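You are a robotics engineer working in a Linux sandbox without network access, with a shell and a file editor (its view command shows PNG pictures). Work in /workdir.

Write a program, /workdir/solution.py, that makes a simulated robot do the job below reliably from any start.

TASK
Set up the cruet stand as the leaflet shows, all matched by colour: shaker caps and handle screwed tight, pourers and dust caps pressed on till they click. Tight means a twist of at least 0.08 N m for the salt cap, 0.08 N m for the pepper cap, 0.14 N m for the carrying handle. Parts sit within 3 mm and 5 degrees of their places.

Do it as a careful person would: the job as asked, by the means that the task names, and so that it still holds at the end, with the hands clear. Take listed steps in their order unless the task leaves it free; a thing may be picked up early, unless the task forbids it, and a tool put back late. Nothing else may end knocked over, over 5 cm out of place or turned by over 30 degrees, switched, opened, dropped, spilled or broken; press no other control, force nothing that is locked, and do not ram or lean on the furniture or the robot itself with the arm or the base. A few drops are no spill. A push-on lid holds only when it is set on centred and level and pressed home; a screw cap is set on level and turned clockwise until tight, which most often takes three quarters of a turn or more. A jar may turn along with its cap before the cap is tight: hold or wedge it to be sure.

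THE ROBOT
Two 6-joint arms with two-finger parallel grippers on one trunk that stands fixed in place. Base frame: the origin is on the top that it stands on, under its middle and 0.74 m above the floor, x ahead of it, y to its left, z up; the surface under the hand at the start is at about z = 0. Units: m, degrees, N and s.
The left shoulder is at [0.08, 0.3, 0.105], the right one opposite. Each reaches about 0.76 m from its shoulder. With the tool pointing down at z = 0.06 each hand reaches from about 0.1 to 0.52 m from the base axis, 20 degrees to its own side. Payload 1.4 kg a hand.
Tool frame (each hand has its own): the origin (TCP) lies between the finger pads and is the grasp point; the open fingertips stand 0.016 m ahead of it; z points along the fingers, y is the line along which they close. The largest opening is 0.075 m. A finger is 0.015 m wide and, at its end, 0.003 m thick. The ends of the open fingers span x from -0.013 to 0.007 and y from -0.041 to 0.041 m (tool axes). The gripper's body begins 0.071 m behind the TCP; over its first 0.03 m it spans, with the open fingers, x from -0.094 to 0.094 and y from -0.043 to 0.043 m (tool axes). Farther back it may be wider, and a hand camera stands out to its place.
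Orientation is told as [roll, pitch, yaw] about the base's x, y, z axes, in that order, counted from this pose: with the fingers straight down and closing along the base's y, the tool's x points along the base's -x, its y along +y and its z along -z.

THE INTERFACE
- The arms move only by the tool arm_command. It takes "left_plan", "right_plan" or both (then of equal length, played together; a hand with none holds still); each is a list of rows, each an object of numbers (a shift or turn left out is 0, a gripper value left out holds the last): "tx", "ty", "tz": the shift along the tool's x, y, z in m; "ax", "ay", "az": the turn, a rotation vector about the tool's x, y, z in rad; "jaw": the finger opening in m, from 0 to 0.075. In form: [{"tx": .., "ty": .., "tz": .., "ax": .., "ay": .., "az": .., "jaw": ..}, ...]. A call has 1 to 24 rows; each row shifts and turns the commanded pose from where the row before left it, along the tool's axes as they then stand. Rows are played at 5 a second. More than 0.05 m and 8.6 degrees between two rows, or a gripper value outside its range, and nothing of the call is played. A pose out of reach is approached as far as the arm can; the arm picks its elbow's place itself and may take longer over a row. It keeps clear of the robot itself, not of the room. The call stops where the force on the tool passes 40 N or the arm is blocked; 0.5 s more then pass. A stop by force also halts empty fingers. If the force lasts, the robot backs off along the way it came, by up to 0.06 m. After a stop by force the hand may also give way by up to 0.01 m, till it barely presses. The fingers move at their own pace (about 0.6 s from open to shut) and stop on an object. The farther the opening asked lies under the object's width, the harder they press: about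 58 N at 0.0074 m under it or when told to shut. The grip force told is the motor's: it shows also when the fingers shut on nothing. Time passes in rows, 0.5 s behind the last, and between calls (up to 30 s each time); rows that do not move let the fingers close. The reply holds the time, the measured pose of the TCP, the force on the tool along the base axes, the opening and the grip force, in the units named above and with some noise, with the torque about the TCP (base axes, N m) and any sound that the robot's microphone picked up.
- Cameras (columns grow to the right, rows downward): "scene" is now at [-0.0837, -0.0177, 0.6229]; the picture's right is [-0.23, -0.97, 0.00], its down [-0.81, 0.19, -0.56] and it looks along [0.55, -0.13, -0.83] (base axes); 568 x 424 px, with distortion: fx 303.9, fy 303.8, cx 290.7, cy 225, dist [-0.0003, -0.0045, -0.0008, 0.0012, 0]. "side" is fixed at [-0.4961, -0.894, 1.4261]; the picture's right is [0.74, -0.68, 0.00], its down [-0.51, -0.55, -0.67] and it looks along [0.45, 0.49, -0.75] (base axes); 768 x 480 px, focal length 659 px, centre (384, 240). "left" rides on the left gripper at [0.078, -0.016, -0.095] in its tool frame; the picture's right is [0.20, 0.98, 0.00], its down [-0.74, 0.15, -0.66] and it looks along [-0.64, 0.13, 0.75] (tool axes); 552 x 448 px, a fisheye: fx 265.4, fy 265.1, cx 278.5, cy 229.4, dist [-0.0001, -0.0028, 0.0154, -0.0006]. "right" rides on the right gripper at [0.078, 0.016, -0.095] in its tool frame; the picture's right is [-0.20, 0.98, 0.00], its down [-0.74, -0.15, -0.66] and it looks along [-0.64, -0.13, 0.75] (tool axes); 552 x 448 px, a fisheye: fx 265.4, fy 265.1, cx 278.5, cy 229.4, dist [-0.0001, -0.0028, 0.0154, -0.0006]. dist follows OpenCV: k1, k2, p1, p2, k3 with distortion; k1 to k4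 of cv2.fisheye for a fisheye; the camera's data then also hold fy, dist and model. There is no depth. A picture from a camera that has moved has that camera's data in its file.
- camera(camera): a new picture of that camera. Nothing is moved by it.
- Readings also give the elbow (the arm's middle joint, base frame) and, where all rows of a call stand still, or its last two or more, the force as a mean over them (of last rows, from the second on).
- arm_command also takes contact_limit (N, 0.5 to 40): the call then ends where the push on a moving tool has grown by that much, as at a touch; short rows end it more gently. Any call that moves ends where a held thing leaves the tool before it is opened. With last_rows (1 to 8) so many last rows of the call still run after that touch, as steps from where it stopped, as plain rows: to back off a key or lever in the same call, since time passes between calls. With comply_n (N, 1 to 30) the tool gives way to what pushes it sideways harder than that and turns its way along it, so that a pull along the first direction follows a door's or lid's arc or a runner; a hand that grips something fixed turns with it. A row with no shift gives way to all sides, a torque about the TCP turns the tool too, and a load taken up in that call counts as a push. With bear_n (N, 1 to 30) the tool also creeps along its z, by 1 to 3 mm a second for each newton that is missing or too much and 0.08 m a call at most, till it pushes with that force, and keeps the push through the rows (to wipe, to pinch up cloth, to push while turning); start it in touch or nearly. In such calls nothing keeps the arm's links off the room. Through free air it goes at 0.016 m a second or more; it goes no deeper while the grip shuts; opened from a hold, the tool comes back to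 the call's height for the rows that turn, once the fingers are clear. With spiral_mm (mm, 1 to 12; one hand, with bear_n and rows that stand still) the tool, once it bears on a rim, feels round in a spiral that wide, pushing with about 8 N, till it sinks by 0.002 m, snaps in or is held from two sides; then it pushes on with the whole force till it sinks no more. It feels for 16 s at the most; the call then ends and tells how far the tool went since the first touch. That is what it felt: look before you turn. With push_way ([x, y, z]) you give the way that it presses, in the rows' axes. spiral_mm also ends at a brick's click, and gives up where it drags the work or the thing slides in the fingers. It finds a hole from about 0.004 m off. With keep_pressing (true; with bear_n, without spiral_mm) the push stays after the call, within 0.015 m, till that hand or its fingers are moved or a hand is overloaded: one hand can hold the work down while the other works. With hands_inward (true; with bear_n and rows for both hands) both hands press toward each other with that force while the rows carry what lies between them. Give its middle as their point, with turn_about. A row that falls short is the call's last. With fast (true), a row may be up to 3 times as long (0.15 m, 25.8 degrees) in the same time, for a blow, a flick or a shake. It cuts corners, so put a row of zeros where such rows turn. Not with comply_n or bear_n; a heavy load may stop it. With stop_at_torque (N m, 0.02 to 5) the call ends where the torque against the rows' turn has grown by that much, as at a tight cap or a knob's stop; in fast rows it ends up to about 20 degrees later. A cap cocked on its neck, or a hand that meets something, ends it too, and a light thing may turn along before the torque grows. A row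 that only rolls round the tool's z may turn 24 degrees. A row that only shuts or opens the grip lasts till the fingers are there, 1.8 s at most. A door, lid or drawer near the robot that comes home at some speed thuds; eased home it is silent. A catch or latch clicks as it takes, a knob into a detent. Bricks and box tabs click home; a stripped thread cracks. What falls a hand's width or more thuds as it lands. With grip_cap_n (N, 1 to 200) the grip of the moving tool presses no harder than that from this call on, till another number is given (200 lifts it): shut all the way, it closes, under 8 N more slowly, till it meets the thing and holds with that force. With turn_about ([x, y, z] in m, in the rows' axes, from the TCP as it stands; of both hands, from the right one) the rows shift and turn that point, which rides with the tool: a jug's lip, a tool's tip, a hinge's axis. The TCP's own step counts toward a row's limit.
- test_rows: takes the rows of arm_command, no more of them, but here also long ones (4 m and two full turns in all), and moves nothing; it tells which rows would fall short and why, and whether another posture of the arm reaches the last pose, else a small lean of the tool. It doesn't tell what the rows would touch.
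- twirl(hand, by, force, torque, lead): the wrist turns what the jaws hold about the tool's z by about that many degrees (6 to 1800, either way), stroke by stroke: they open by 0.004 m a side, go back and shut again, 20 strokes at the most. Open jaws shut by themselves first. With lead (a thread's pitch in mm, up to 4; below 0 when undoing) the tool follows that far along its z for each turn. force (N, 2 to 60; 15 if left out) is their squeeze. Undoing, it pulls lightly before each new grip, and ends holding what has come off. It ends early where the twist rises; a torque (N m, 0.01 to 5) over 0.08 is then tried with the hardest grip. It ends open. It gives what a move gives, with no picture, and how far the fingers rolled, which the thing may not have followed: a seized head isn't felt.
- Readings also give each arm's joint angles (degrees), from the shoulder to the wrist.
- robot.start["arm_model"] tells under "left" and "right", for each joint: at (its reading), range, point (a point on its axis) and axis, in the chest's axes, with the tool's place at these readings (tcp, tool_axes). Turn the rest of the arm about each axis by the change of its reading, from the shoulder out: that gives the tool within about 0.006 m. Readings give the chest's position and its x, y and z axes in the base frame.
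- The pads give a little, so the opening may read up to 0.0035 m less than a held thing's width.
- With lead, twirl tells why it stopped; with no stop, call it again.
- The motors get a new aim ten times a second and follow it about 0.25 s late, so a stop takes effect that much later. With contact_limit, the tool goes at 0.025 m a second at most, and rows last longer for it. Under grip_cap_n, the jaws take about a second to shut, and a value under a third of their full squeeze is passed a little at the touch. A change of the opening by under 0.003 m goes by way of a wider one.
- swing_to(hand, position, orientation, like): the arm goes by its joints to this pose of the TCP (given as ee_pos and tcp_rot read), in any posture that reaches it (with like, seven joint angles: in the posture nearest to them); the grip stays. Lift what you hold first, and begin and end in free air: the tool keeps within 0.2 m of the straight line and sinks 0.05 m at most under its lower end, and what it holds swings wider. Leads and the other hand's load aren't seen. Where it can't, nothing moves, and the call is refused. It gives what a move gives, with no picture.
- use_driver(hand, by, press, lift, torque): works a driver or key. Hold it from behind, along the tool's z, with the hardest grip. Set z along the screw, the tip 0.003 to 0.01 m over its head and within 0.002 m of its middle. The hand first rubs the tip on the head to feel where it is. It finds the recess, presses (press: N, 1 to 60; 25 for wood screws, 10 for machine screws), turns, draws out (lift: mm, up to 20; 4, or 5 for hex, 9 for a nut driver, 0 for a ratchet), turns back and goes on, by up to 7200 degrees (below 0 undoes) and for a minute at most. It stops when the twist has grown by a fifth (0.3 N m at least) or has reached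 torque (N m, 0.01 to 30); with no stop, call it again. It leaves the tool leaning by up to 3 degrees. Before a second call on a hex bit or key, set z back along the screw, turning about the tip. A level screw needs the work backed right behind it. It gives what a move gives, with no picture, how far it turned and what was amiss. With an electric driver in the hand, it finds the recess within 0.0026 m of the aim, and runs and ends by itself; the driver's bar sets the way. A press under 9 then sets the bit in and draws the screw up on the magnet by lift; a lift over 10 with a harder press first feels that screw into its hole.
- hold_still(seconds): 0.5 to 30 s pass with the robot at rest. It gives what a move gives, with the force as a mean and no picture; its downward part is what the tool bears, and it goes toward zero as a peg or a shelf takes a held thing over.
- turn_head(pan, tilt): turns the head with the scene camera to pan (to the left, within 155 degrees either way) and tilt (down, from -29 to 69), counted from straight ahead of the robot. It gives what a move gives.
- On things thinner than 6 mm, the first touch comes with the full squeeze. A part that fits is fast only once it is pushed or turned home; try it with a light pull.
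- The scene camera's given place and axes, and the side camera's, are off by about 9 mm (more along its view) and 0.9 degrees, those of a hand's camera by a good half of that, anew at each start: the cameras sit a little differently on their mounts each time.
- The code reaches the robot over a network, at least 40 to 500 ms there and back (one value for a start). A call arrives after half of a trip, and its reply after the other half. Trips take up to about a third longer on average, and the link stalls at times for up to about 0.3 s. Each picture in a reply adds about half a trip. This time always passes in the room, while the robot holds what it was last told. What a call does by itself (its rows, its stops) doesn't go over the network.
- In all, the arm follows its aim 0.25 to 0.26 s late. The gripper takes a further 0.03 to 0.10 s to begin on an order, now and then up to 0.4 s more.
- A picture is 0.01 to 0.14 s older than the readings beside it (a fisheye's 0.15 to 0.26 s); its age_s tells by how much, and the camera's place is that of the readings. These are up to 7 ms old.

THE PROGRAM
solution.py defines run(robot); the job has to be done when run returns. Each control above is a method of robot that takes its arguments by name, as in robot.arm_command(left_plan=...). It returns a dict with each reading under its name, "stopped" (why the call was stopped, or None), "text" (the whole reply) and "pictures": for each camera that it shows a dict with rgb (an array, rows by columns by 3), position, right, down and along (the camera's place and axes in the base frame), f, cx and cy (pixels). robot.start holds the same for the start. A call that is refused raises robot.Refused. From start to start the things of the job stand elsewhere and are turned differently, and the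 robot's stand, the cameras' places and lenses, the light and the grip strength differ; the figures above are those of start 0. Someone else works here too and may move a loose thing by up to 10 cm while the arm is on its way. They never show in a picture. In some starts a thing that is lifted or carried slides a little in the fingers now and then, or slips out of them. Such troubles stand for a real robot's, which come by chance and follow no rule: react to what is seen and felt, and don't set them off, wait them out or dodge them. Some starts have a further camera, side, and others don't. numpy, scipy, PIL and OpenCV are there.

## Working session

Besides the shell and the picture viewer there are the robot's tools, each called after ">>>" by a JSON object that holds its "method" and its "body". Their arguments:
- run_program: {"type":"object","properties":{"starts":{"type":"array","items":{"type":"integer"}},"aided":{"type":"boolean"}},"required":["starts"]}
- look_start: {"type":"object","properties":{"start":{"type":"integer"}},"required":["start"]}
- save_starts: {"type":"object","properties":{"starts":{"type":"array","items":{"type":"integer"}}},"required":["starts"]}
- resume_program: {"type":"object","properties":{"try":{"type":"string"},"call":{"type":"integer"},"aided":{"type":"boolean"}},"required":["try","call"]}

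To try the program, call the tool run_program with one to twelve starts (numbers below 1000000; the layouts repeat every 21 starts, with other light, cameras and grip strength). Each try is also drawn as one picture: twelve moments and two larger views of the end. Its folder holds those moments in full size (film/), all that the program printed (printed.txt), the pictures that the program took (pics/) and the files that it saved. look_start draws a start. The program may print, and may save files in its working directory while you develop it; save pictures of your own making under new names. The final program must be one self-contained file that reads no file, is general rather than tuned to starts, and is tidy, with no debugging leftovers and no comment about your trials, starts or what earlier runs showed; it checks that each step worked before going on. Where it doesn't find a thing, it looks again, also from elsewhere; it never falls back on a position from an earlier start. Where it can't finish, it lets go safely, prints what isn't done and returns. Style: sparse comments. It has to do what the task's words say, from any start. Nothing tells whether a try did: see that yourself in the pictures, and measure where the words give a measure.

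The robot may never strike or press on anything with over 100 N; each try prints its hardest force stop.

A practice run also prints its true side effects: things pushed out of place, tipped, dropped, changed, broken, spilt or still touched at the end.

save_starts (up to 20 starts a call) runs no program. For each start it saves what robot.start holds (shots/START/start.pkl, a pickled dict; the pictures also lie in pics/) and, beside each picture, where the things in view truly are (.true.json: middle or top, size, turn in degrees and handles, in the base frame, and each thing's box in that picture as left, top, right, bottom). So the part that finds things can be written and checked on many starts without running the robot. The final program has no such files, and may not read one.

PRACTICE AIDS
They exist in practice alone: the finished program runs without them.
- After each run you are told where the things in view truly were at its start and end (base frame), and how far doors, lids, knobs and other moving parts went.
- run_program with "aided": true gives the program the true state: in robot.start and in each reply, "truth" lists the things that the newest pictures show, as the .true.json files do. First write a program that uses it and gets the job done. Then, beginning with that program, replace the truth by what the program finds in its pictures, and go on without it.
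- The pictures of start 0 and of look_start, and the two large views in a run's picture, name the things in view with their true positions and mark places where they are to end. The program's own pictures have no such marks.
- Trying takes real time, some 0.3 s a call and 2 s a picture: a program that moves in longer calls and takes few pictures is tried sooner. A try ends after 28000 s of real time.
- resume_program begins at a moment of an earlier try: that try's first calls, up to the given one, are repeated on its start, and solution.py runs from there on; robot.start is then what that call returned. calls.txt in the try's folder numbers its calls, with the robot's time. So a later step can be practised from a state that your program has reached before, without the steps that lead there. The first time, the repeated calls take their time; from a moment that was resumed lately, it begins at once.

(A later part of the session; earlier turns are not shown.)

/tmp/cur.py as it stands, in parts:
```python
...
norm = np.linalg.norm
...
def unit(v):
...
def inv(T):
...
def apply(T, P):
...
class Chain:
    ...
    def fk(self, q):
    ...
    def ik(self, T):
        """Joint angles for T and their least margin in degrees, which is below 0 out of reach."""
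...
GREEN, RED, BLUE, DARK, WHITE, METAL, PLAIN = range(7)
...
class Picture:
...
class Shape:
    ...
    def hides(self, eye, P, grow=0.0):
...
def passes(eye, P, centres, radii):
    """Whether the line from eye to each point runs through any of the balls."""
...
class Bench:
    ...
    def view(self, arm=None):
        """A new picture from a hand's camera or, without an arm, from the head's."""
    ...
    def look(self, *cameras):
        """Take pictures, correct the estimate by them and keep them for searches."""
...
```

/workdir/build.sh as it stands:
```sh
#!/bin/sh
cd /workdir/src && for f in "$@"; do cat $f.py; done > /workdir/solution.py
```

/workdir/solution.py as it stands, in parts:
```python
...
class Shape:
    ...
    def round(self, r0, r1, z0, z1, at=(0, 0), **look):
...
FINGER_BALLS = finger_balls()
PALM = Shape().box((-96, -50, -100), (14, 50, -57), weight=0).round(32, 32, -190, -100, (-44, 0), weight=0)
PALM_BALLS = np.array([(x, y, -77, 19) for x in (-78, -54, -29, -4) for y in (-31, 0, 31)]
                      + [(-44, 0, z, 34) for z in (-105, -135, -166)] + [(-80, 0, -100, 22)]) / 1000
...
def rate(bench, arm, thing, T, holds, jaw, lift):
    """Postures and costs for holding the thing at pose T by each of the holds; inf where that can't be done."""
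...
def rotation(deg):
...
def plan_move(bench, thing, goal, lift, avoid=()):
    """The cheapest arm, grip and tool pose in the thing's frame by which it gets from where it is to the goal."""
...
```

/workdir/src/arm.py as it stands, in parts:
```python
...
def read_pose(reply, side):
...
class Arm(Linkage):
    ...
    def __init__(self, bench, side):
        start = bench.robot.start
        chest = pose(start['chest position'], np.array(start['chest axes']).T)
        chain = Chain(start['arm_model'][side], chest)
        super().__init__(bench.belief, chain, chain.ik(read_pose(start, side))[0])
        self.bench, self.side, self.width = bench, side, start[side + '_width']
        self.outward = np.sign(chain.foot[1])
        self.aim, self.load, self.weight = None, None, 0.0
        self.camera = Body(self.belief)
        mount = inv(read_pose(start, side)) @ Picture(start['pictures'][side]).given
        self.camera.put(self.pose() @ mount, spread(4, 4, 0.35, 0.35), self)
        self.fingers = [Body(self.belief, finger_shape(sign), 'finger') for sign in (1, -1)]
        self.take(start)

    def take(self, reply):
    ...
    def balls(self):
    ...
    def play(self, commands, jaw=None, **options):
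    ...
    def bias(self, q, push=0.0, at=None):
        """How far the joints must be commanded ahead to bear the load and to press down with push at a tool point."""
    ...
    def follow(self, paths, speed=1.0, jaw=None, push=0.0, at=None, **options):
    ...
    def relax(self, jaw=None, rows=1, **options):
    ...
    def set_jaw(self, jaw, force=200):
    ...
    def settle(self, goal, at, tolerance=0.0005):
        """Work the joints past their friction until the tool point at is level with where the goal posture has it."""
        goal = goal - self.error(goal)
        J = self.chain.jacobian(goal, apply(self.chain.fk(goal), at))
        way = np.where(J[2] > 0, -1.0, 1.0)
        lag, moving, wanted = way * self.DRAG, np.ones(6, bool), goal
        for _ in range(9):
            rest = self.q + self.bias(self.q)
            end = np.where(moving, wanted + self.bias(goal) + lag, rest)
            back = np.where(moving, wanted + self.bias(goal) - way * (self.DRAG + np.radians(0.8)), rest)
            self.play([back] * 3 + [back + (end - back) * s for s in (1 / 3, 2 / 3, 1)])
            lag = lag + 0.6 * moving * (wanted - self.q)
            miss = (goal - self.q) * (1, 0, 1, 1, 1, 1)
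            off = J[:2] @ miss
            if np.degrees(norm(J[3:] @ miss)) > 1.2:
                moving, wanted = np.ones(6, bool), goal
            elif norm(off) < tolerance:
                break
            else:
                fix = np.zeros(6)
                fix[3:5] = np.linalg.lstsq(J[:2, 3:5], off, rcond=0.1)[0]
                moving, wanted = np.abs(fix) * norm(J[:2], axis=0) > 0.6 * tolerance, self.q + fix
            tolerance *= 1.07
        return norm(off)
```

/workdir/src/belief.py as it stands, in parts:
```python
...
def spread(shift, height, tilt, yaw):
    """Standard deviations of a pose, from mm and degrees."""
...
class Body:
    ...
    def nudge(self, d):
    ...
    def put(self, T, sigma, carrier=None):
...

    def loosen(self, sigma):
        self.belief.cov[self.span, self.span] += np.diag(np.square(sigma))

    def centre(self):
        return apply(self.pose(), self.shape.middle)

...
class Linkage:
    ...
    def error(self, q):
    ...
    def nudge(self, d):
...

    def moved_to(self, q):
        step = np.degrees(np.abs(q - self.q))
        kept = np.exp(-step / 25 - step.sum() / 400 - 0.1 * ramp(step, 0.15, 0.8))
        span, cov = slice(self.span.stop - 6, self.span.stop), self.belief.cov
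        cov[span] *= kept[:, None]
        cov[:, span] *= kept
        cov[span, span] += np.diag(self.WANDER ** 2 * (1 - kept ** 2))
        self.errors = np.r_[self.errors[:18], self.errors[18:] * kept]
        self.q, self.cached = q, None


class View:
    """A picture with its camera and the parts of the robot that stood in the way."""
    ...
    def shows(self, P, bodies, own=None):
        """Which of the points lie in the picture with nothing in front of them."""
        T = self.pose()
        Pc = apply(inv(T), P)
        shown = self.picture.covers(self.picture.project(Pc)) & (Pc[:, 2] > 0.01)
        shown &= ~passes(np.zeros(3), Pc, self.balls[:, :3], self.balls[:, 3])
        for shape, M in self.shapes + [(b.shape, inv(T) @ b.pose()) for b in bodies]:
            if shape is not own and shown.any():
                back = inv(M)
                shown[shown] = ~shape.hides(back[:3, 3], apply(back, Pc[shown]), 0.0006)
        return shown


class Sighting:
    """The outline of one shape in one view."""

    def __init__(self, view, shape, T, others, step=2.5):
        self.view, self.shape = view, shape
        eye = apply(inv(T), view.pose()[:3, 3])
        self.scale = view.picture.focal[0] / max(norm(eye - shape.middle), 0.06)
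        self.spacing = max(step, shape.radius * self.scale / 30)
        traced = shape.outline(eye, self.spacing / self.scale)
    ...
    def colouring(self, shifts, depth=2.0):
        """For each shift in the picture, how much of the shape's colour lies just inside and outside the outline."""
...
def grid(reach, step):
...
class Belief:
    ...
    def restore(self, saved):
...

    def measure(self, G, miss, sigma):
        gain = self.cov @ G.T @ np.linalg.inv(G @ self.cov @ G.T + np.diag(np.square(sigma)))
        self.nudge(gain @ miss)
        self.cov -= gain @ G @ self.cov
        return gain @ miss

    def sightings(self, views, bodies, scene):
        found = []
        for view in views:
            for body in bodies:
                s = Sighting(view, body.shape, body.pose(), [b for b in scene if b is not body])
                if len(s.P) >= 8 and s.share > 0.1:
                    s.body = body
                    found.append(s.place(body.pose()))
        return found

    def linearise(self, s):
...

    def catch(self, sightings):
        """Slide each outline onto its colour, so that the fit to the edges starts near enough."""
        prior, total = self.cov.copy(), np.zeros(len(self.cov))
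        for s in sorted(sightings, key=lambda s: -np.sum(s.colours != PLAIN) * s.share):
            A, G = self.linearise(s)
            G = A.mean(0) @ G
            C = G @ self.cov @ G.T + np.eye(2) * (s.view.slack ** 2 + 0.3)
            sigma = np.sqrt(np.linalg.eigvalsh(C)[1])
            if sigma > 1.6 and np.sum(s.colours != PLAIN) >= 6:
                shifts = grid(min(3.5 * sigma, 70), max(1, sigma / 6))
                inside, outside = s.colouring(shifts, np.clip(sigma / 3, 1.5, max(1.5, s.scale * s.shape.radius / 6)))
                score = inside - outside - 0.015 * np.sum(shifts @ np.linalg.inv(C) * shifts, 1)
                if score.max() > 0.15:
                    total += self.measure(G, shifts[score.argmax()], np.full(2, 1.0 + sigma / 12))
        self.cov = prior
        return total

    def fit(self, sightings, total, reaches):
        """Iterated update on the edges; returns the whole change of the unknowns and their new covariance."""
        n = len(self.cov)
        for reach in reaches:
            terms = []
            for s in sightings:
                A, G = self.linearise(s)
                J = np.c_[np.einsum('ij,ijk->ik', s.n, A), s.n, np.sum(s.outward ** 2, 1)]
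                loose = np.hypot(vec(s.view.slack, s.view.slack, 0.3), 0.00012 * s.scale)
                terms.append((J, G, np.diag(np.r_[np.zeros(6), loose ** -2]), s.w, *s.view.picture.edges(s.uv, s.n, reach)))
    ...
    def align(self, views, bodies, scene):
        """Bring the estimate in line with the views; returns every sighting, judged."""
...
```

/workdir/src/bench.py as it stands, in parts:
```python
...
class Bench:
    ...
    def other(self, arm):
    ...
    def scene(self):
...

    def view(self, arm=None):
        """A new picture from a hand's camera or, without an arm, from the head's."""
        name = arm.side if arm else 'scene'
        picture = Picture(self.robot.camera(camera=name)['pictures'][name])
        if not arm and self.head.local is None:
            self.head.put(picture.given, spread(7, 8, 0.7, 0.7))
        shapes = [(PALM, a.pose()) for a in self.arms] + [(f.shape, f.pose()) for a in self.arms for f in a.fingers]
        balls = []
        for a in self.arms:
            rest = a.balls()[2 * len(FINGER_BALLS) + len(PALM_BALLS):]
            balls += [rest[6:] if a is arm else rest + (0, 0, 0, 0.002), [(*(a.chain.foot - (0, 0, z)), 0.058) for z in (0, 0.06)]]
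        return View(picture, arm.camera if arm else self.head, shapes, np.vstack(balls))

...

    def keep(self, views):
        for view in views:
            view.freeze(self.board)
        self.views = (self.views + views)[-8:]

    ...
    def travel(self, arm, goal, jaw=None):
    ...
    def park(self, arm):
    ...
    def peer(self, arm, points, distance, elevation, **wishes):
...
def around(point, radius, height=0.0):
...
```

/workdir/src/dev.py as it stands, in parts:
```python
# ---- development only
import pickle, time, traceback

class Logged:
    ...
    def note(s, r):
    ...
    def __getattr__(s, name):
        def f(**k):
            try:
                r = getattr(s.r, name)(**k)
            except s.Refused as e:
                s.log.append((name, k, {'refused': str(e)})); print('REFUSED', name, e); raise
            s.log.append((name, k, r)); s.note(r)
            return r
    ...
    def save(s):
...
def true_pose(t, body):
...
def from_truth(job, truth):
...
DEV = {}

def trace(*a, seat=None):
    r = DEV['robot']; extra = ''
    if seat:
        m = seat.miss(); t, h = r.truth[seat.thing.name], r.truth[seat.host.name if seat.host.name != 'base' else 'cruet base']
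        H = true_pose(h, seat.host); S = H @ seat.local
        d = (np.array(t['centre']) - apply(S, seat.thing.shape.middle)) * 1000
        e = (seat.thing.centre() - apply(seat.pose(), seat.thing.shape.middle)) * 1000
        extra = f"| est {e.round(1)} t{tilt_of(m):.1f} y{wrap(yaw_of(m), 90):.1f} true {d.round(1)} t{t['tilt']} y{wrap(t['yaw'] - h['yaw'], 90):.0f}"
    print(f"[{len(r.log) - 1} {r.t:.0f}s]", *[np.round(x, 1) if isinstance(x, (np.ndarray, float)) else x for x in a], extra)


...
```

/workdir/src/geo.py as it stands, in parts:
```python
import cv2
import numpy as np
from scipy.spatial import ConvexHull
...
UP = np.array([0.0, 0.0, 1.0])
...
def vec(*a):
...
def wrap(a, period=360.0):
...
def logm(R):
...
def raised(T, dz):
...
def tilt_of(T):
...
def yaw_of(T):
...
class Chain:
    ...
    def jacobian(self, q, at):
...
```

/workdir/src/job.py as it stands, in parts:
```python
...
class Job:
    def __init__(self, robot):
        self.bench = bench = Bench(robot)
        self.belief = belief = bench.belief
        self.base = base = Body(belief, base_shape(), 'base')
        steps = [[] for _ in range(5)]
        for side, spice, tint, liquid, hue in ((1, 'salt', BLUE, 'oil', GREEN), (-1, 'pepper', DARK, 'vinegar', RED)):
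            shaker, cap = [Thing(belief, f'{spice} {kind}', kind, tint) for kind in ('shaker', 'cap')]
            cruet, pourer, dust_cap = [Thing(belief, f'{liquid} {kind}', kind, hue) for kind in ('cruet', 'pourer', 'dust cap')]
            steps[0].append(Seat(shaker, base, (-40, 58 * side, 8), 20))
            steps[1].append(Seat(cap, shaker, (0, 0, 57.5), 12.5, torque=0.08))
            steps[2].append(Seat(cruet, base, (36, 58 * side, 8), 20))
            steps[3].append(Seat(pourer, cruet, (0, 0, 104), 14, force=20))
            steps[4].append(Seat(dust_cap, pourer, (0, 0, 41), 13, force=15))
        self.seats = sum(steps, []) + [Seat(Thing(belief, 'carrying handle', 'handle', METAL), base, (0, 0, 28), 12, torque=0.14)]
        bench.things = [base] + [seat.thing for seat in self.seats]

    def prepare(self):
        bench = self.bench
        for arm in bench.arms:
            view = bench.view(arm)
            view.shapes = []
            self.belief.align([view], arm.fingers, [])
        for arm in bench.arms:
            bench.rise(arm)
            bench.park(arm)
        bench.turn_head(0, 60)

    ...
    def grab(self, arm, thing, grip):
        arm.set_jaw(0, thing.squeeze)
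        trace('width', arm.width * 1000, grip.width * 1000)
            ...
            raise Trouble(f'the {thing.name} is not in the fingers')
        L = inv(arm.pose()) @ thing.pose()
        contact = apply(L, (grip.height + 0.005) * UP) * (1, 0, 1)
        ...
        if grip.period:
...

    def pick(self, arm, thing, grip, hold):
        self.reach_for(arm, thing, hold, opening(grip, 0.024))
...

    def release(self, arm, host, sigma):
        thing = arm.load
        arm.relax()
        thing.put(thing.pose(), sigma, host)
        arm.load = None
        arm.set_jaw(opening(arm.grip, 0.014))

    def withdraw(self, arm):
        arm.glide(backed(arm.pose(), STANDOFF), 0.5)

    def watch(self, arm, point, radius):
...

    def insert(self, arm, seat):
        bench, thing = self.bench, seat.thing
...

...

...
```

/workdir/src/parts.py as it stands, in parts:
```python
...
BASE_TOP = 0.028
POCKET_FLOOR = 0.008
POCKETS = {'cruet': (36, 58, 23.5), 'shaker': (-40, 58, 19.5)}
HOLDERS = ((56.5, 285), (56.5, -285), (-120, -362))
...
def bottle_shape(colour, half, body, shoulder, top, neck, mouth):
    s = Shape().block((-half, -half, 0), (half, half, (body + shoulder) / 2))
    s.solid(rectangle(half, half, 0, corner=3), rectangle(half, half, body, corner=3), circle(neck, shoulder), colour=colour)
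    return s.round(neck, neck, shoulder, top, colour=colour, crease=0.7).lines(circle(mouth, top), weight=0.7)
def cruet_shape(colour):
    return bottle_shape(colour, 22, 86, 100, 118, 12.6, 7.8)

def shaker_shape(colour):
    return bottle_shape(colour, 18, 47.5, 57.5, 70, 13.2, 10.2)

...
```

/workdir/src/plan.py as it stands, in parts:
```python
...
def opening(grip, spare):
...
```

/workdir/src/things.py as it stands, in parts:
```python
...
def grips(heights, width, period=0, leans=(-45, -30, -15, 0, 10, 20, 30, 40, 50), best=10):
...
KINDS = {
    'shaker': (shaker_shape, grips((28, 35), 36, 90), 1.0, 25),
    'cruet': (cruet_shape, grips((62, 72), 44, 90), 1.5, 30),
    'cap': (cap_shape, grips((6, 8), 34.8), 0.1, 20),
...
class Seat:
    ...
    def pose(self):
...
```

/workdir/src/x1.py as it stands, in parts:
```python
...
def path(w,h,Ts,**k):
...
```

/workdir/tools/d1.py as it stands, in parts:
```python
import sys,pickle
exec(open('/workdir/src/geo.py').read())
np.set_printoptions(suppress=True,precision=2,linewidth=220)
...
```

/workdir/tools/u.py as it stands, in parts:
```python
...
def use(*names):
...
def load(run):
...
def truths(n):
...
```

View /workdir/out/m.png

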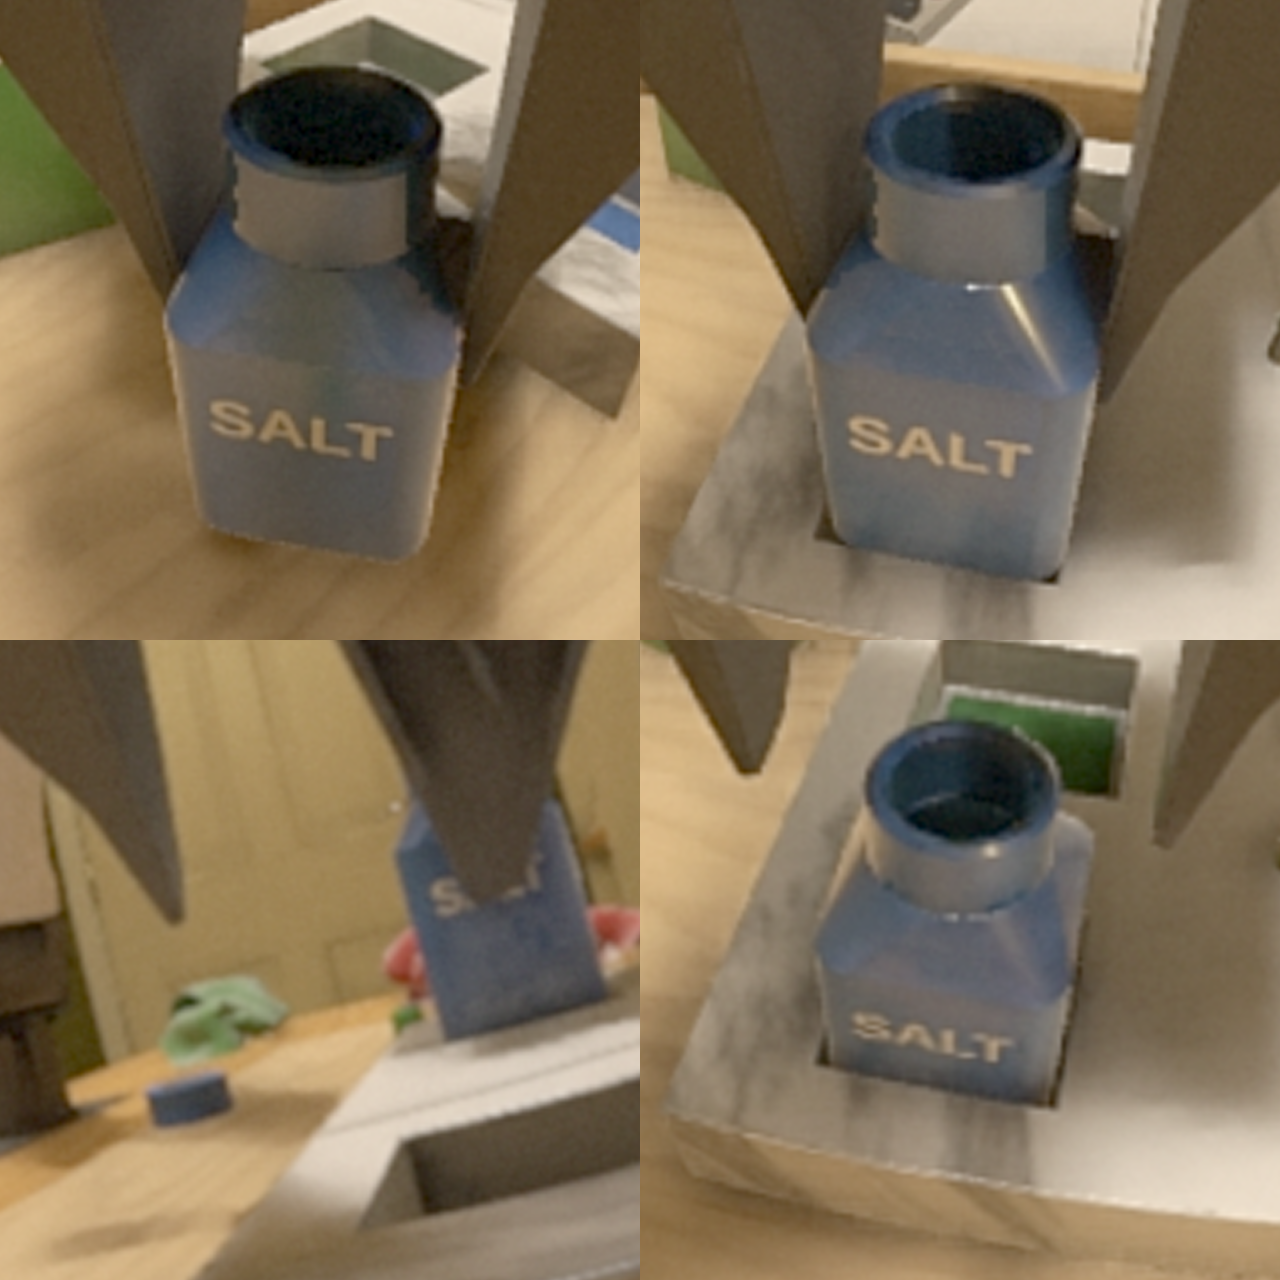

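```bash
cd /workdir; python - <<'E'
s=open('src/belief.py').read()
old=s[s.index("        shown &= ~passes(np.zeros(3), Pc"):s.index("class Sighting")]
s=s.replace(old,'''        Pc = Pc - 0.002 * unit(Pc)
        shown &= ~passes(np.zeros(3), Pc, self.balls[:, :3], self.balls[:, 3])
        for shape, M, grow in [(*pair, 0.001) for pair in self.shapes] + [(b.shape, inv(T) @ b.pose(), 0) for b in bodies]:
            if shape is not own and shown.any():
                back = inv(M)
                shown[shown] = ~shape.hides(back[:3, 3], apply(back, Pc[shown]), grow)
        return shown


''')
old=s[s.index("    def measure(self"):s.index("    def sightings(")]
s=s.replace(old,'')
old=s[s.index("    def catch(self"):s.index("    def fit(self")]
s=s.replace(old,'''    def catch(self, sightings):
        """Slide the outlines onto their colours, all in one consistent way, so that the fit to the edges starts near enough."""
        beams = [(0.0, np.zeros(len(self.cov)), self.cov)]
        for s in sorted(sightings, key=lambda s: -np.sum(s.colours != PLAIN) * s.share):
            A, G = self.linearise(s)
            G, slack = A.mean(0) @ G, np.eye(2) * (s.view.slack ** 2 + 0.3)
            sigma = np.sqrt(np.linalg.eigvalsh(G @ self.cov @ G.T + slack)[1])
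            if sigma < 1.6 or np.sum(s.colours != PLAIN) < 6:
                continue
            shifts = grid(min(3.5 * sigma, 90), np.clip(sigma / 6, 1, 4))
            inside, outside = s.colouring(shifts, np.clip(sigma / 3, 1.5, max(1.5, s.scale * s.shape.radius / 6)))
            weight = min(np.sum(s.colours != PLAIN), 40) * s.share ** 0.5
            grown = list(beams)
            for value, total, cov in beams:
                back, misses = np.linalg.inv(G @ cov @ G.T + slack + np.eye(2) * (1 + sigma / 12) ** 2), shifts - G @ total
                score = weight * (inside - outside - 0.15) - 0.5 * np.sum(misses @ back * misses, 1)
                gain = cov @ G.T @ back
                for _ in range(2):
                    i = score.argmax()
                    grown.append((value + score[i], total + gain @ misses[i], cov - gain @ (G @ cov)))
                    score[norm(shifts - shifts[i], axis=1) < max(6, sigma)] = -1e9
            beams = sorted(grown, key=lambda beam: -beam[0])[:4]
        self.nudge(beams[0][1])
        return beams[0][1]

''')
open('src/belief.py','w').write(s)

s=open('src/parts.py').read()
s=s.replace("POCKET_FLOOR = 0.008\n","")
s=s.replace("corner=3","corner=5.5").replace("colour, 22, 86","colour, 23, 86").replace("colour, 18, 47.5","colour, 19, 47.5")
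open('src/parts.py','w').write(s)
s=open('src/things.py').read()
s=s.replace("35), 36, 90","35), 38, 90").replace("72), 44, 90","72), 46, 90")
open('src/things.py','w').write(s)

s=open('src/job.py').read()
s=s.replace("58 * side, 8), 20)","58 * side, 10), 18)")
a=s.index("        L = inv(arm.pose()) @ thing.pose()"); b=s.index("    def pick(")
body=s[a:b]
s=s[:a]+"        self.attach(arm, thing, grip)\n\n    def attach(self, arm, thing, grip):\n"+body+s[b:]
s=s.replace('''        thing = arm.load
        arm.relax()
        thing.put(thing.pose(), sigma, host)
        arm.load = None
        arm.set_jaw(opening(arm.grip, 0.014))
''','''        arm.relax()
        self.detach(arm, host, sigma)
        arm.set_jaw(opening(arm.grip, 0.014))

    def detach(self, arm, host, sigma):
        arm.load.put(arm.load.pose(), sigma, host)
        arm.load = None
''')
open('src/job.py','w').write(s)
E
cat > tools/r0.py <<'E'
from u import *
use('geo','vision','parts','belief','arm','bench','things','plan','job','dev')
L=load('010')
class Rp:
    start=L[0][2]; i=0
    def camera(s,camera): s.i+=1; return L[s.i][2]
r=Rp(); job=Job(r); b=job.bench
for arm in b.arms:
    v=b.view(arm); v.shapes=[]; b.belief.align([v],arm.fingers,[])
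sh=job.seats[0].thing; la=b.arms[0]
while r.i<66:
    n,k,rep=L[r.i+1]
    if n!='camera':
        r.i+=1; [a.take(rep) for a in b.arms]
        if r.i==18: job.attach(la,sh,sh.grips[4])
        continue
    if r.i+1==10: r.i+=1; from_truth(job,truths(0)); continue
    cams=[]; j=r.i+1
    while L[j][0]=='camera': cams.append({'left':b.arms[0],'right':b.arms[1],'scene':None}[L[j][1]['camera']]); j+=1
    t0=time.time(); S=b.look(*cams); dt=time.time()-t0
    q=[sum(s.support*s.w.sum() for s in S if s.view is v)/sum(s.w.sum() for s in S if s.view is v) for v in b.views[-len(cams):]]
    M=inv(job.base.pose())@la.pose(); Mr=la.chain.fk(la.q)
    print(r.i,'%.2fs'%dt,np.array(q),'tool-in-base minus reading',1000*(M[:3,3]+(.407,-.038,.012)-Mr[:3,3]),'err',np.degrees(la.error(la.q)),'q',np.degrees(la.q), 1000*sh.local[:3,3] if sh.carrier is la else '')
E
python tools/r0.py
```

```text
11 0.16s [0.75] tool-in-base minus reading [ 0.55 -1.37  0.05] err [0. 0. 0. 0. 0. 0.] q [ 20.05 -32.58  77.9   92.29  -0.97  -0.19] 
13 0.15s [0.67] tool-in-base minus reading [-3.07  0.07  2.41] err [ 0.37 -0.53  0.14 -0.66  0.78 -2.45] q [-30.57  14.83  77.6   77.6    3.96  25.12] 
15 0.11s [0.58] tool-in-base minus reading [-3.56  0.62  1.88] err [ 0.25 -0.45  0.17 -0.69  0.73 -2.45] q [-31.33  18.92  82.29  70.63   4.08  29.53] 
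17 0.10s [0.6] tool-in-base minus reading [-3.37  0.44  2.15] err [ 0.23 -0.53  0.23 -0.8   0.76 -2.42] q [-31.59  19.49  82.26  70.04   3.97  29.38] 
20 0.12s [0.58] tool-in-base minus reading [-3.1  -0.15  1.05] err [ 0.21 -0.44  0.36 -1.12  0.79 -2.39] q [-31.47  19.27  77.02  76.58   4.06  29.48] [ 7.65  0.   47.36]
24 0.23s [0.67 0.47] tool-in-base minus reading [-1.39 -2.61 -0.23] err [-0.04 -0.17  0.41 -1.27  0.82 -2.57] q [-41.35  34.26  49.82  89.15  -6.96 -37.35] [ 5.91 -0.34 47.44]
34 0.21s [0.69 0.61] tool-in-base minus reading [-3.29 -3.08  0.16] err [-0.09 -0.15  0.3  -1.05  1.05 -2.72] q [-41.47  34.3   51.4   87.46  -7.56 -36.98] [ 6.37 -0.55 46.76]
42 0.21s [0.71 0.59] tool-in-base minus reading [-3.09 -1.55 -0.21] err [ 0.03 -0.12  0.33 -0.84  0.76 -2.58] q [-41.65  34.2   51.29  87.15  -8.21 -37.02] [ 6.25 -0.5  46.79]
50 0.19s [0.7  0.59] tool-in-base minus reading [-2.05 -3.05 -0.23] err [ 0.07 -0.03  0.19 -1.19  0.97 -2.61] q [-41.59  34.14  52.81  85.62  -7.77 -37.04] [ 6.29 -0.53 46.81]
56 0.20s [0.7  0.57] tool-in-base minus reading [-3.05 -2.3  -0.45] err [ 0.09 -0.01  0.2  -0.92  1.02 -2.58] q [-41.68  34.06  52.44  86.37  -8.   -36.87] [ 6.23 -0.5  46.89]
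62 0.19s [0.7  0.54] tool-in-base minus reading [-2.92 -3.75 -0.16] err [-0.03 -0.    0.14 -1.13  1.11 -2.55] q [-41.43  33.97  52.39  86.07  -7.59 -36.87] [ 6.26 -0.53 46.84]
65 0.20s [0.67 0.58] tool-in-base minus reading [-2.75 -3.33  0.46] err [-0.04 -0.07  0.1  -1.06  0.96 -2.47] q [-41.37  33.45  55.81  83.13  -7.53 -37.  ] [ 6.28 -0.53 46.83]
```

```bash
cd /workdir; python - <<'E'
import sys; sys.path.insert(0,'/workdir/tools')
from u import *
use('geo','vision','parts','belief','arm','bench','things','plan','job','dev')
L=load('010'); st=L[0][2]
class Rp: start=st
job=Job(Rp); a=job.bench.arms[0]; mount=a.camera.local
print(L[33][2].keys(), {k:v for k,v in L[33][2]['pictures']['left'].items() if k in('age_s',)}, L[33][2]['text'][:200])
print(L[63][2]['text'][:900])
for i,(n,k,r) in enumerate(L[:66]):
    if 'left_ee_pos' in r: T=read_pose(r,'left'); 
    if n=='camera' and k['camera']=='left':
        G=Picture(r['pictures']['left']).given@inv(mount); print(i,'moved since reply',(G[:3,3]-T[:3,3])*1000,np.degrees(a.chain.ik(G)[0]-a.chain.ik(T)[0]),r['pictures']['left'].get('age_s'))
    elif 24<i<64 and n=='arm_command': print('   ',i,np.degrees(a.chain.ik(T)[0]))
E
```

```text
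dict_keys(['stopped', 'text', 'taken', 'truth', 'pictures', 'overlay']) {'age_s': 0.184} taken
time_s: 92.1
left_ee_pos: [0.3683, 0.0225, 0.0837]
left_tcp_rot: [1.4, -10.6, -4.0]
left_wrist_force: [5.7, -4.5, 11.5]
left_torque: [-0.05, 0.17, 0.03]
left_width: 0.0378
left_gripper_force: 21.8
left_joint angles: [41.4, 33.4, 0.0, 69.7, 69.3, 97.5, 37.0]
left_elbow: [0.1838, 0.191, 0.3251]
right_ee_pos: [0.3641, -0.0718, 0.0854]
right_tcp_rot: [9.4, -59.6, 95.2]
right_wrist_force: [-1.1, -0.2, 1.5]
right_torque: [-0.12, 0.1, -0.04]
right_width: 0.0751
right_gripper_force: 0.0
right_joint angles: [18.1, 20.7, 0.0, 99.6, 56.2, 30.0, -80.4]
right_elbow: [0.168, -0.265, 0.352]
left joints allow a turn about the tool's z of: [70.0, -80.0]
chest position: [-0.0002, 0.0001, 0.105]
chest axes: [[1.0, 0.0, 0.0001], [0.0, 1.0, 0.0], [-0.0001, 0.0, 1.0]]
head pan, tilt: [-0.1, 59.9]
1 moved since reply [ 0.03 -0.27  0.01] [-0.04 -0.    0.   -0.01  0.02 -0.01] 0.203
13 moved since reply [ 0.23 -0.19  0.15] [ 0.06 -0.02 -0.01 -0.05  0.15  0.05] 0.21
15 moved since reply [0.22 0.32 0.09] [ 0.06 -0.05  0.04 -0.05 -0.    0.  ] 0.211
17 moved since reply [0.25 0.24 0.2 ] [ 0.08 -0.07  0.04 -0.05  0.07  0.07] 0.204
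20 moved since reply [0.42 0.45 0.16] [ 0.08  0.   -0.04  0.02 -0.02  0.06] 0.207
23 moved since reply [ 0.   -0.19 -0.11] [-0.02  0.03 -0.03 -0.01 -0.   -0.02] 0.189
    25 [-41.45  34.25  51.61  86.91  -7.02 -37.11]
    26 [-41.49  34.21  51.62  86.75  -7.27 -37.03]
    27 [-41.57  34.13  51.68  87.25  -7.41 -37.07]
    28 [-41.51  34.17  51.63  87.02  -7.44 -36.99]
    29 [-41.59  34.23  51.55  86.94  -7.79 -37.06]
    30 [-41.49  34.13  51.68  87.04  -7.81 -37.08]
    31 [-41.54  34.11  51.72  86.92  -7.5  -37.  ]
    32 [-41.47  34.3   51.4   87.46  -7.56 -36.98]
33 moved since reply [-0.29 -0.11  0.53] [-0.04 -0.17  0.15 -0.08 -0.02 -0.11] 0.184
    35 [-41.39  34.27  51.53  86.69  -7.18 -36.93]
    36 [-41.57  34.22  51.54  87.09  -7.81 -37.05]
    37 [-41.58  34.25  51.29  87.2   -8.   -36.95]
    38 [-41.62  34.18  51.35  87.07  -7.98 -36.98]
    39 [-41.66  34.18  51.32  87.05  -8.25 -36.92]
    40 [-41.65  34.2   51.29  87.15  -8.21 -37.02]
41 moved since reply [ 0.22 -0.2   0.27] [-0.   -0.13  0.15 -0.2  -0.   -0.01] 0.196
    43 [-41.27  34.26  52.73  85.92  -6.89 -37.05]
    44 [-41.43  34.15  52.85  85.74  -7.16 -37.09]
    45 [-41.53  34.13  52.85  85.92  -7.54 -37.11]
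    46 [-41.56  34.27  52.63  85.78  -7.58 -37.12]
    47 [-41.57  34.17  52.75  85.66  -7.63 -37.02]
    48 [-41.59  34.14  52.81  85.62  -7.77 -37.04]
49 moved since reply [0.06 0.19 0.36] [ 0.03 -0.09  0.07 -0.04  0.01 -0.02] 0.208
    51 [-41.47  34.15  52.35  86.28  -7.06 -36.84]
    52 [-41.55  34.11  52.41  86.48  -7.52 -36.85]
    53 [-41.59  34.1   52.38  86.65  -7.69 -36.9 ]
    54 [-41.68  34.06  52.44  86.37  -8.   -36.87]
55 moved since reply [ 0.41 -0.21  0.15] [ 0.   -0.01 -0.02 -0.08 -0.05 -0.06] 0.186
    57 [-41.4   34.15  52.28  86.29  -7.14 -36.96]
    58 [-41.43  34.01  52.36  86.52  -7.37 -36.92]
    59 [-41.46  33.99  52.39  86.06  -7.6  -36.9 ]
    60 [-41.43  33.97  52.39  86.07  -7.59 -36.87]
61 moved since reply [-0.06  0.04  0.3 ] [-0.   -0.07  0.05 -0.02 -0.02 -0.08] 0.207
    63 [-41.37  33.45  55.81  83.13  -7.53 -37.  ]
64 moved since reply [-0.23 -0.24  0.02] [-0.04 -0.05  0.07 -0.06  0.02 -0.04] 0.182
```

```bash
cd /workdir; python - <<'E'
s=open('src/geo.py').read()
s=s.replace("import cv2\n","import time\n\nimport cv2\n",1)
open('src/geo.py','w').write(s)

s=open('src/arm.py').read()
s=s.replace('''        mount = inv(read_pose(start, side)) @ Picture(start['pictures'][side]).given
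        self.camera.put(self.pose() @ mount,''','''        self.mount = inv(read_pose(start, side)) @ Picture(start['pictures'][side]).given
        self.camera.put(self.pose() @ self.mount,''')
open('src/arm.py','w').write(s)

s=open('src/bench.py').read()
old=s[s.index("    def view(self"):s.index("    def keep(self")]
s=s.replace(old,'''    def views_from(self, *arms):
        """New pictures from the hands' cameras and, for None, from the head's."""
        time.sleep(0.35)
        pictures = []
        for arm in arms:
            name = arm.side if arm else 'scene'
            pictures.append(Picture(self.robot.camera(camera=name)['pictures'][name]))
            if arm:
                arm.moved_to(arm.chain.ik(pictures[-1].given @ inv(arm.mount))[0])
            elif self.head.local is None:
                self.head.put(pictures[-1].given, spread(7, 8, 0.7, 0.7))
        return [self.view(picture, arm) for picture, arm in zip(pictures, arms)]

    def view(self, picture, arm):
        shapes = [(PALM, a.pose()) for a in self.arms] + [(f.shape, f.pose()) for a in self.arms for f in a.fingers]
        balls = []
        for a in self.arms:
            rest = a.balls()[2 * len(FINGER_BALLS) + len(PALM_BALLS):]
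            balls += [rest[6:] if a is arm else rest + (0, 0, 0, 0.002), [(*(a.chain.foot - (0, 0, z)), 0.058) for z in (0, 0.06)]]
        return View(picture, arm.camera if arm else self.head, shapes, np.vstack(balls))

    def look(self, *cameras, thing=None, guesses=()):
        """Correct the estimate by new pictures. Of the guesses at where a thing has got to, the one that fits best is taken."""
        views = self.views_from(*cameras)
        before, best = self.belief.save(), None
        for guess in (None, *guesses):
            self.belief.restore(before)
            if guess:
                thing.put(*guess)
            sightings = self.agree(views)
            score = quality([s for s in sightings if s.body is thing])
            if best is None or score > best[0] + 0.03:
                best = score, sightings, self.belief.save()
        self.belief.restore(best[2])
        self.keep(views)
        return best[1]

    def agree(self, views):
        """Align with the views; where one does not fit, doubt the arm that took it and then leave it out."""
        before = self.belief.save()
        for doubt in (0.6, 2.0, None):
            sightings = self.belief.align(views, self.scene(), self.scene())
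            poor = [v for v in views if quality([s for s in sightings if s.view is v]) < 0.36]
            if not poor:
                return sightings
            self.belief.restore(before)
            for view in poor if doubt else ():
                (view.camera.carrier or view.camera).loosen(spread(4, 4, 1, 1) * doubt)
        views = [v for v in views if v not in poor]
        return self.belief.align(views, self.scene(), self.scene())

''')
open('src/bench.py','w').write(s)

s=open('src/belief.py').read()
s=s.replace('''    def moved_to(self, q):''','''    def loosen(self, sigma):
        span = slice(self.span.start, self.span.start + 6)
        self.belief.cov[span, span] += np.eye(6) * sigma[3] ** 2

    def moved_to(self, q):''')
s+='''

def quality(sightings):
    weights = [min(s.w.sum(), 60) for s in sightings]
    return np.dot(weights, [s.support for s in sightings]) / (sum(weights) + 3)
'''
open('src/belief.py','w').write(s)

s=open('src/job.py').read()
s=s.replace('''        for arm in bench.arms:
            view = bench.view(arm)
            view.shapes = []
''','''        for arm, view in zip(bench.arms, bench.views_from(*bench.arms)):
            view.shapes = []
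''')
s=s[:s.index("    def insert(self")]
s+='''    def calibrate(self):
        bench = self.bench
        for arm in bench.arms:
            for offset, distance in (((0, 0.12, 0.03), 0.34), ((-0.06, 0.25, 0.03), 0.26)):
                bench.peer(arm, around(apply(self.base.pose(), vec(*offset) * (1, arm.outward, 1)), 0.06), distance, 50)
                bench.look(arm)
            bench.park(arm)

    def insert(self, arm, seat):
        bench, thing = self.bench, seat.thing
        yaws = np.arange(0, 360, 90 if thing.symmetry == 90 else 15)
        cost = rate(bench, arm, thing, seat.pose(), rotation(yaws) @ inv(thing.local), opening(arm.grip, 0.012), seat.depth + 0.015)[1]
        spin = rotation(yaws[cost.argmin()])

        def posture(height):
            return arm.chain.ik(raised(seat.pose(), height) @ spin @ inv(thing.local))[0]

        def lifted(q, dz):
            return q + np.eye(6)[1] * dz / arm.chain.jacobian(q, apply(arm.chain.fk(q), thing.local[:3, 3]))[2, 1]

        bench.travel(arm, posture(seat.depth + 0.015))
        cameras = self.watch(arm, apply(seat.pose(), seat.depth * UP), 0.012)
        thing.loosen(np.r_[0.001, 0.0002, 0.001, np.radians([0.3, 2, 0.3])])
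        bench.look(*cameras)
        for attempt in range(3):
            left = arm.settle(lifted(posture(seat.depth), 0.006), thing.local[:3, 3])
            bench.look(*cameras)
            entry = arm.chain.fk(lifted(arm.posture(), seat.depth - seat.miss()[2, 3])) @ thing.local
            miss = inv(seat.pose() @ spin) @ entry
            trace('settle left %.1f' % (left * 1000), 'entry miss', miss[:2, 3] * 1000, 'tilt %.1f yaw %.1f' % (tilt_of(miss), yaw_of(miss)), 'h %.1f' % (1000 * (seat.miss()[2, 3] - seat.depth)), seat=seat)
            if norm(miss[:2, 3]) < 0.001:
                break
        start = arm.posture()
        inside = lifted(start, seat.depth - 0.008 - seat.miss()[2, 3])
        arm.follow([np.linspace(start, inside, 3)], 0.06)
        trace('in 8', seat=seat)
        arm.follow([np.array([arm.posture(), posture(-0.001)])], 0.06)
        trace('down', seat=seat)
        thing.loosen(np.r_[0.001, 0.0002, 0.001, np.radians([0.3, 2, 0.3])])
        bench.look(*cameras)
        trace('looked', seat=seat)
        return cameras, posture
'''
open('src/job.py','w').write(s)

s=open('src/arm.py').read()
s=s.replace("        self.aim, self.load,","        self.lags = np.array([self.DRAG, -self.DRAG])\n        self.aim, self.load,")
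s=s.replace('''        way = np.where(J[2] > 0, -1.0, 1.0)
        lag, moving, wanted = way * self.DRAG, np.ones(6, bool), goal
        for _ in range(9):''','''        way = vec(1, 1, 1, -1, 1, 1)
        lag, moving, wanted = self.lag, np.ones(6, bool), goal
        for _ in range(7):''')
s=s.replace("self.lags = np.array([self.DRAG, -self.DRAG])","self.lag = self.DRAG * (1, 1, 1, -1, 1, 1)")
s=s.replace('''            back = np.where(moving, wanted + self.bias(goal) - way * (self.DRAG + np.radians(0.8)), rest)
            self.play([back] * 3 + [back + (end - back) * s for s in (1 / 3, 2 / 3, 1)])
            lag = lag + 0.6 * moving * (wanted - self.q)''','''            back = np.where(moving, end - way * (2 * self.DRAG + np.radians(0.8)), rest)
            self.play([back] * 3 + [back + (end - back) * s for s in (1 / 3, 2 / 3, 1, 1)])
            lag += 0.7 * moving * np.clip(wanted - self.q, -0.01, 0.01)''')
open('src/arm.py','w').write(s)

s=open('src/dev.py').read()
s=s[:s.index("def trace(")]
s=s.replace("s.log.append((name, k, r)); s.note(r)","s.log.append((name, k, r)); s.note(r); odd(name, r)")
s+='''def odd(name, r):
    if name == 'camera': return
    lines = [l for l in r['text'].split('\\n') if not re.match(r'(time_s|left_|right_|chest|head pan|truth|(left|right) joints allow)', l) and l.strip()]
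    if lines or r['stopped']: trace('   TEXT', r['stopped'], ' / '.join(lines)[:300], [k for k in r if 'sound' in k or 'hear' in k])


def trace(*a, seat=None):
    r = DEV['robot']; extra = ''
    if seat and r.truth:
        m = seat.miss(); t, h = r.truth[seat.thing.name], r.truth[seat.host.name if seat.host.name != 'base' else 'cruet base']
        H = true_pose(dict(h, tilt=0), seat.host); S = H @ seat.local
        d = (np.array(t['centre']) - apply(S, seat.thing.shape.middle)) * 1000
        e = (seat.thing.centre() - apply(seat.pose(), seat.thing.shape.middle)) * 1000
        extra = f"| est {e.round(1)} t{tilt_of(m):.1f} y{yaw_of(m):.1f} true {d.round(0)} t{t['tilt']} y{wrap(t['yaw'] - h['yaw']):.0f}"
    elif seat:
        m = seat.miss(); extra = f"| est {(m[:3, 3] * 1000).round(1)} t{tilt_of(m):.1f} y{yaw_of(m):.1f}"
    print(f"[{len(r.log) - 1} {r.t:.0f}s]", *[np.round(x, 1) if isinstance(x, (np.ndarray, float)) else x for x in a], extra, file=DEV['out'], flush=True)


def hook(robot):
    DEV['robot'] = robot = Logged(robot); DEV['out'] = open('trace.txt', 'w'); depth = [0]
    look = Bench.look

    def plain(x):
        if isinstance(x, (Body, Linkage)): return ('member', x.belief.members.index(x))
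        if isinstance(x, Grip): return ('grip', vars(x))
        if isinstance(x, (list, tuple)): return ('list', [plain(y) for y in x])
        return ('raw', x)

    def record(cls, name):
        f = getattr(cls, name)

        def g(self, *a, **k):
            if not depth[0]:
                robot.log[-1][2].setdefault('events', []).append((cls.__name__, name, plain(self) if cls is Body else None, plain(a), {n: plain(v) for n, v in k.items()}))
            depth[0] += 1
            try: return f(self, *a, **k)
            finally: depth[0] -= 1
        setattr(cls, name, g)

    def logged_look(self, *cameras, **k):
        out = look(self, *cameras, **k); log = robot.log
        for k, view in enumerate(self.views[-len(cameras):]):
            mine = [s for s in out if s.view is view]
            log[len(log) - len(cameras) + k][2]['overlay'] = [(s.body.name, s.uv.astype(np.float32), s.support, s.filled, s.share) for s in mine]
            if quality(mine) < 0.42: trace('   POOR VIEW', k, '%.2f' % quality(mine))
        return out
    Bench.look = logged_look
    for cls, names in ((Job, ('attach', 'detach')), (Body, ('loosen', 'put')), (Bench, ('look', 'views_from'))):
        for name in names: record(cls, name)
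    return robot
'''
s=s.replace("import pickle, time, traceback","import pickle, re, os, traceback")
open('src/dev.py','w').write(s)
E
cat > src/x4.py <<'E'


def screw_test(job, arm, seat, strokes):
    b, thing = job.bench, seat.thing
    for stroke in range(strokes):
        hold = inv(thing.local); T = seat.pose() @ pose(seat.miss()[2, 3] * UP) @ rotation(yaw_of(seat.miss()))
        yaws = np.arange(0, -181, -10)
        q, cost = rate(b, arm, thing, T, rotation(yaws) @ hold, opening(arm.grip, .012), 0.0)
        n = int(np.argmin(np.isfinite(np.r_[cost[1:], np.inf]))) + 1
        q = q[:n]
        for k in range(0, n - 1, 3):
            path = q[k:k + 4]
            r = arm.follow([path], 0.8, push=4, at=thing.local[:3, 3])
            lag = np.degrees(logm(arm.chain.fk(path[-1])[:3, :3] @ arm.pose()[:3, :3].T))
            trace('turn', yaws[min(k + 3, n - 1)], 'lag', lag, 'M', r[arm.side + '_torque'], 'Fz', r[arm.side + '_wrist_force'][2], seat=seat)
            if lag[2] < -5: trace('TIGHT?'); return
        if stroke == strokes - 1: return
        job.release(arm, seat.host, spread(.5, 1, .5, 1))
        T = seat.pose() @ pose(seat.miss()[2, 3] * UP) @ rotation(yaw_of(seat.miss()))
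        yaws = np.arange(0, 181, 10)
        q, cost = rate(b, arm, thing, T, rotation(yaws) @ hold, opening(arm.grip, .014), 0.0)
        n = int(np.argmin(np.isfinite(np.r_[cost[1:], np.inf]))) + 1
        arm.follow([q[:n]], 1.0)
        b.look(arm); trace('back', yaws[n - 1], seat=seat)
        job.grab(arm, thing, arm.grip)


def run(robot):
    robot = hook(robot)
    try:
        job = Job(robot); b = job.bench
        job.prepare()
        robot.camera(camera='scene')
        from_truth(job, robot.truth); b.keep_high = False
        b.look(None); job.calibrate()
        for seat in [job.seats[k] for k in (0, 2, 4, 6, 8, 10)]:
            thing = seat.thing
            arm, grip, hold = plan_move(b, thing, seat.pose(), seat.depth + 0.015)
            trace('==', thing.name, arm.side, grip.lean)
            job.pick(arm, thing, grip, hold)
            cameras, posture = job.insert(arm, seat)
            if seat.force:
                arm.set_jaw(0, 50)
                for F in (5, 10, 15, 20, 25, 30):
                    r = arm.follow([np.array([arm.posture(), posture(-0.001)])], 0.3, push=F, at=thing.local[:3, 3])
                    trace('push', F, r[arm.side + '_wrist_force'], seat=seat)
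                    if r['stopped'] or 'click' in r['text']: break
            if seat.torque:
                b.park(b.other(arm)); cameras = [arm]
                screw_test(job, arm, seat, 4)
            job.release(arm, seat.host, spread(1, 1, 1, 1)); job.withdraw(arm)
            b.look(*cameras, thing=thing, guesses=[(seat.pose() @ rotation(yaw_of(seat.miss())), spread(1, 2, 1, 2), seat.host)]); trace('released', seat=seat)
    except Exception:
        traceback.print_exc()
    robot.save()
E
./build.sh geo vision parts belief arm bench things plan job dev x4; python -c "exec(open('solution.py').read())"
```

```text
(no output)
```

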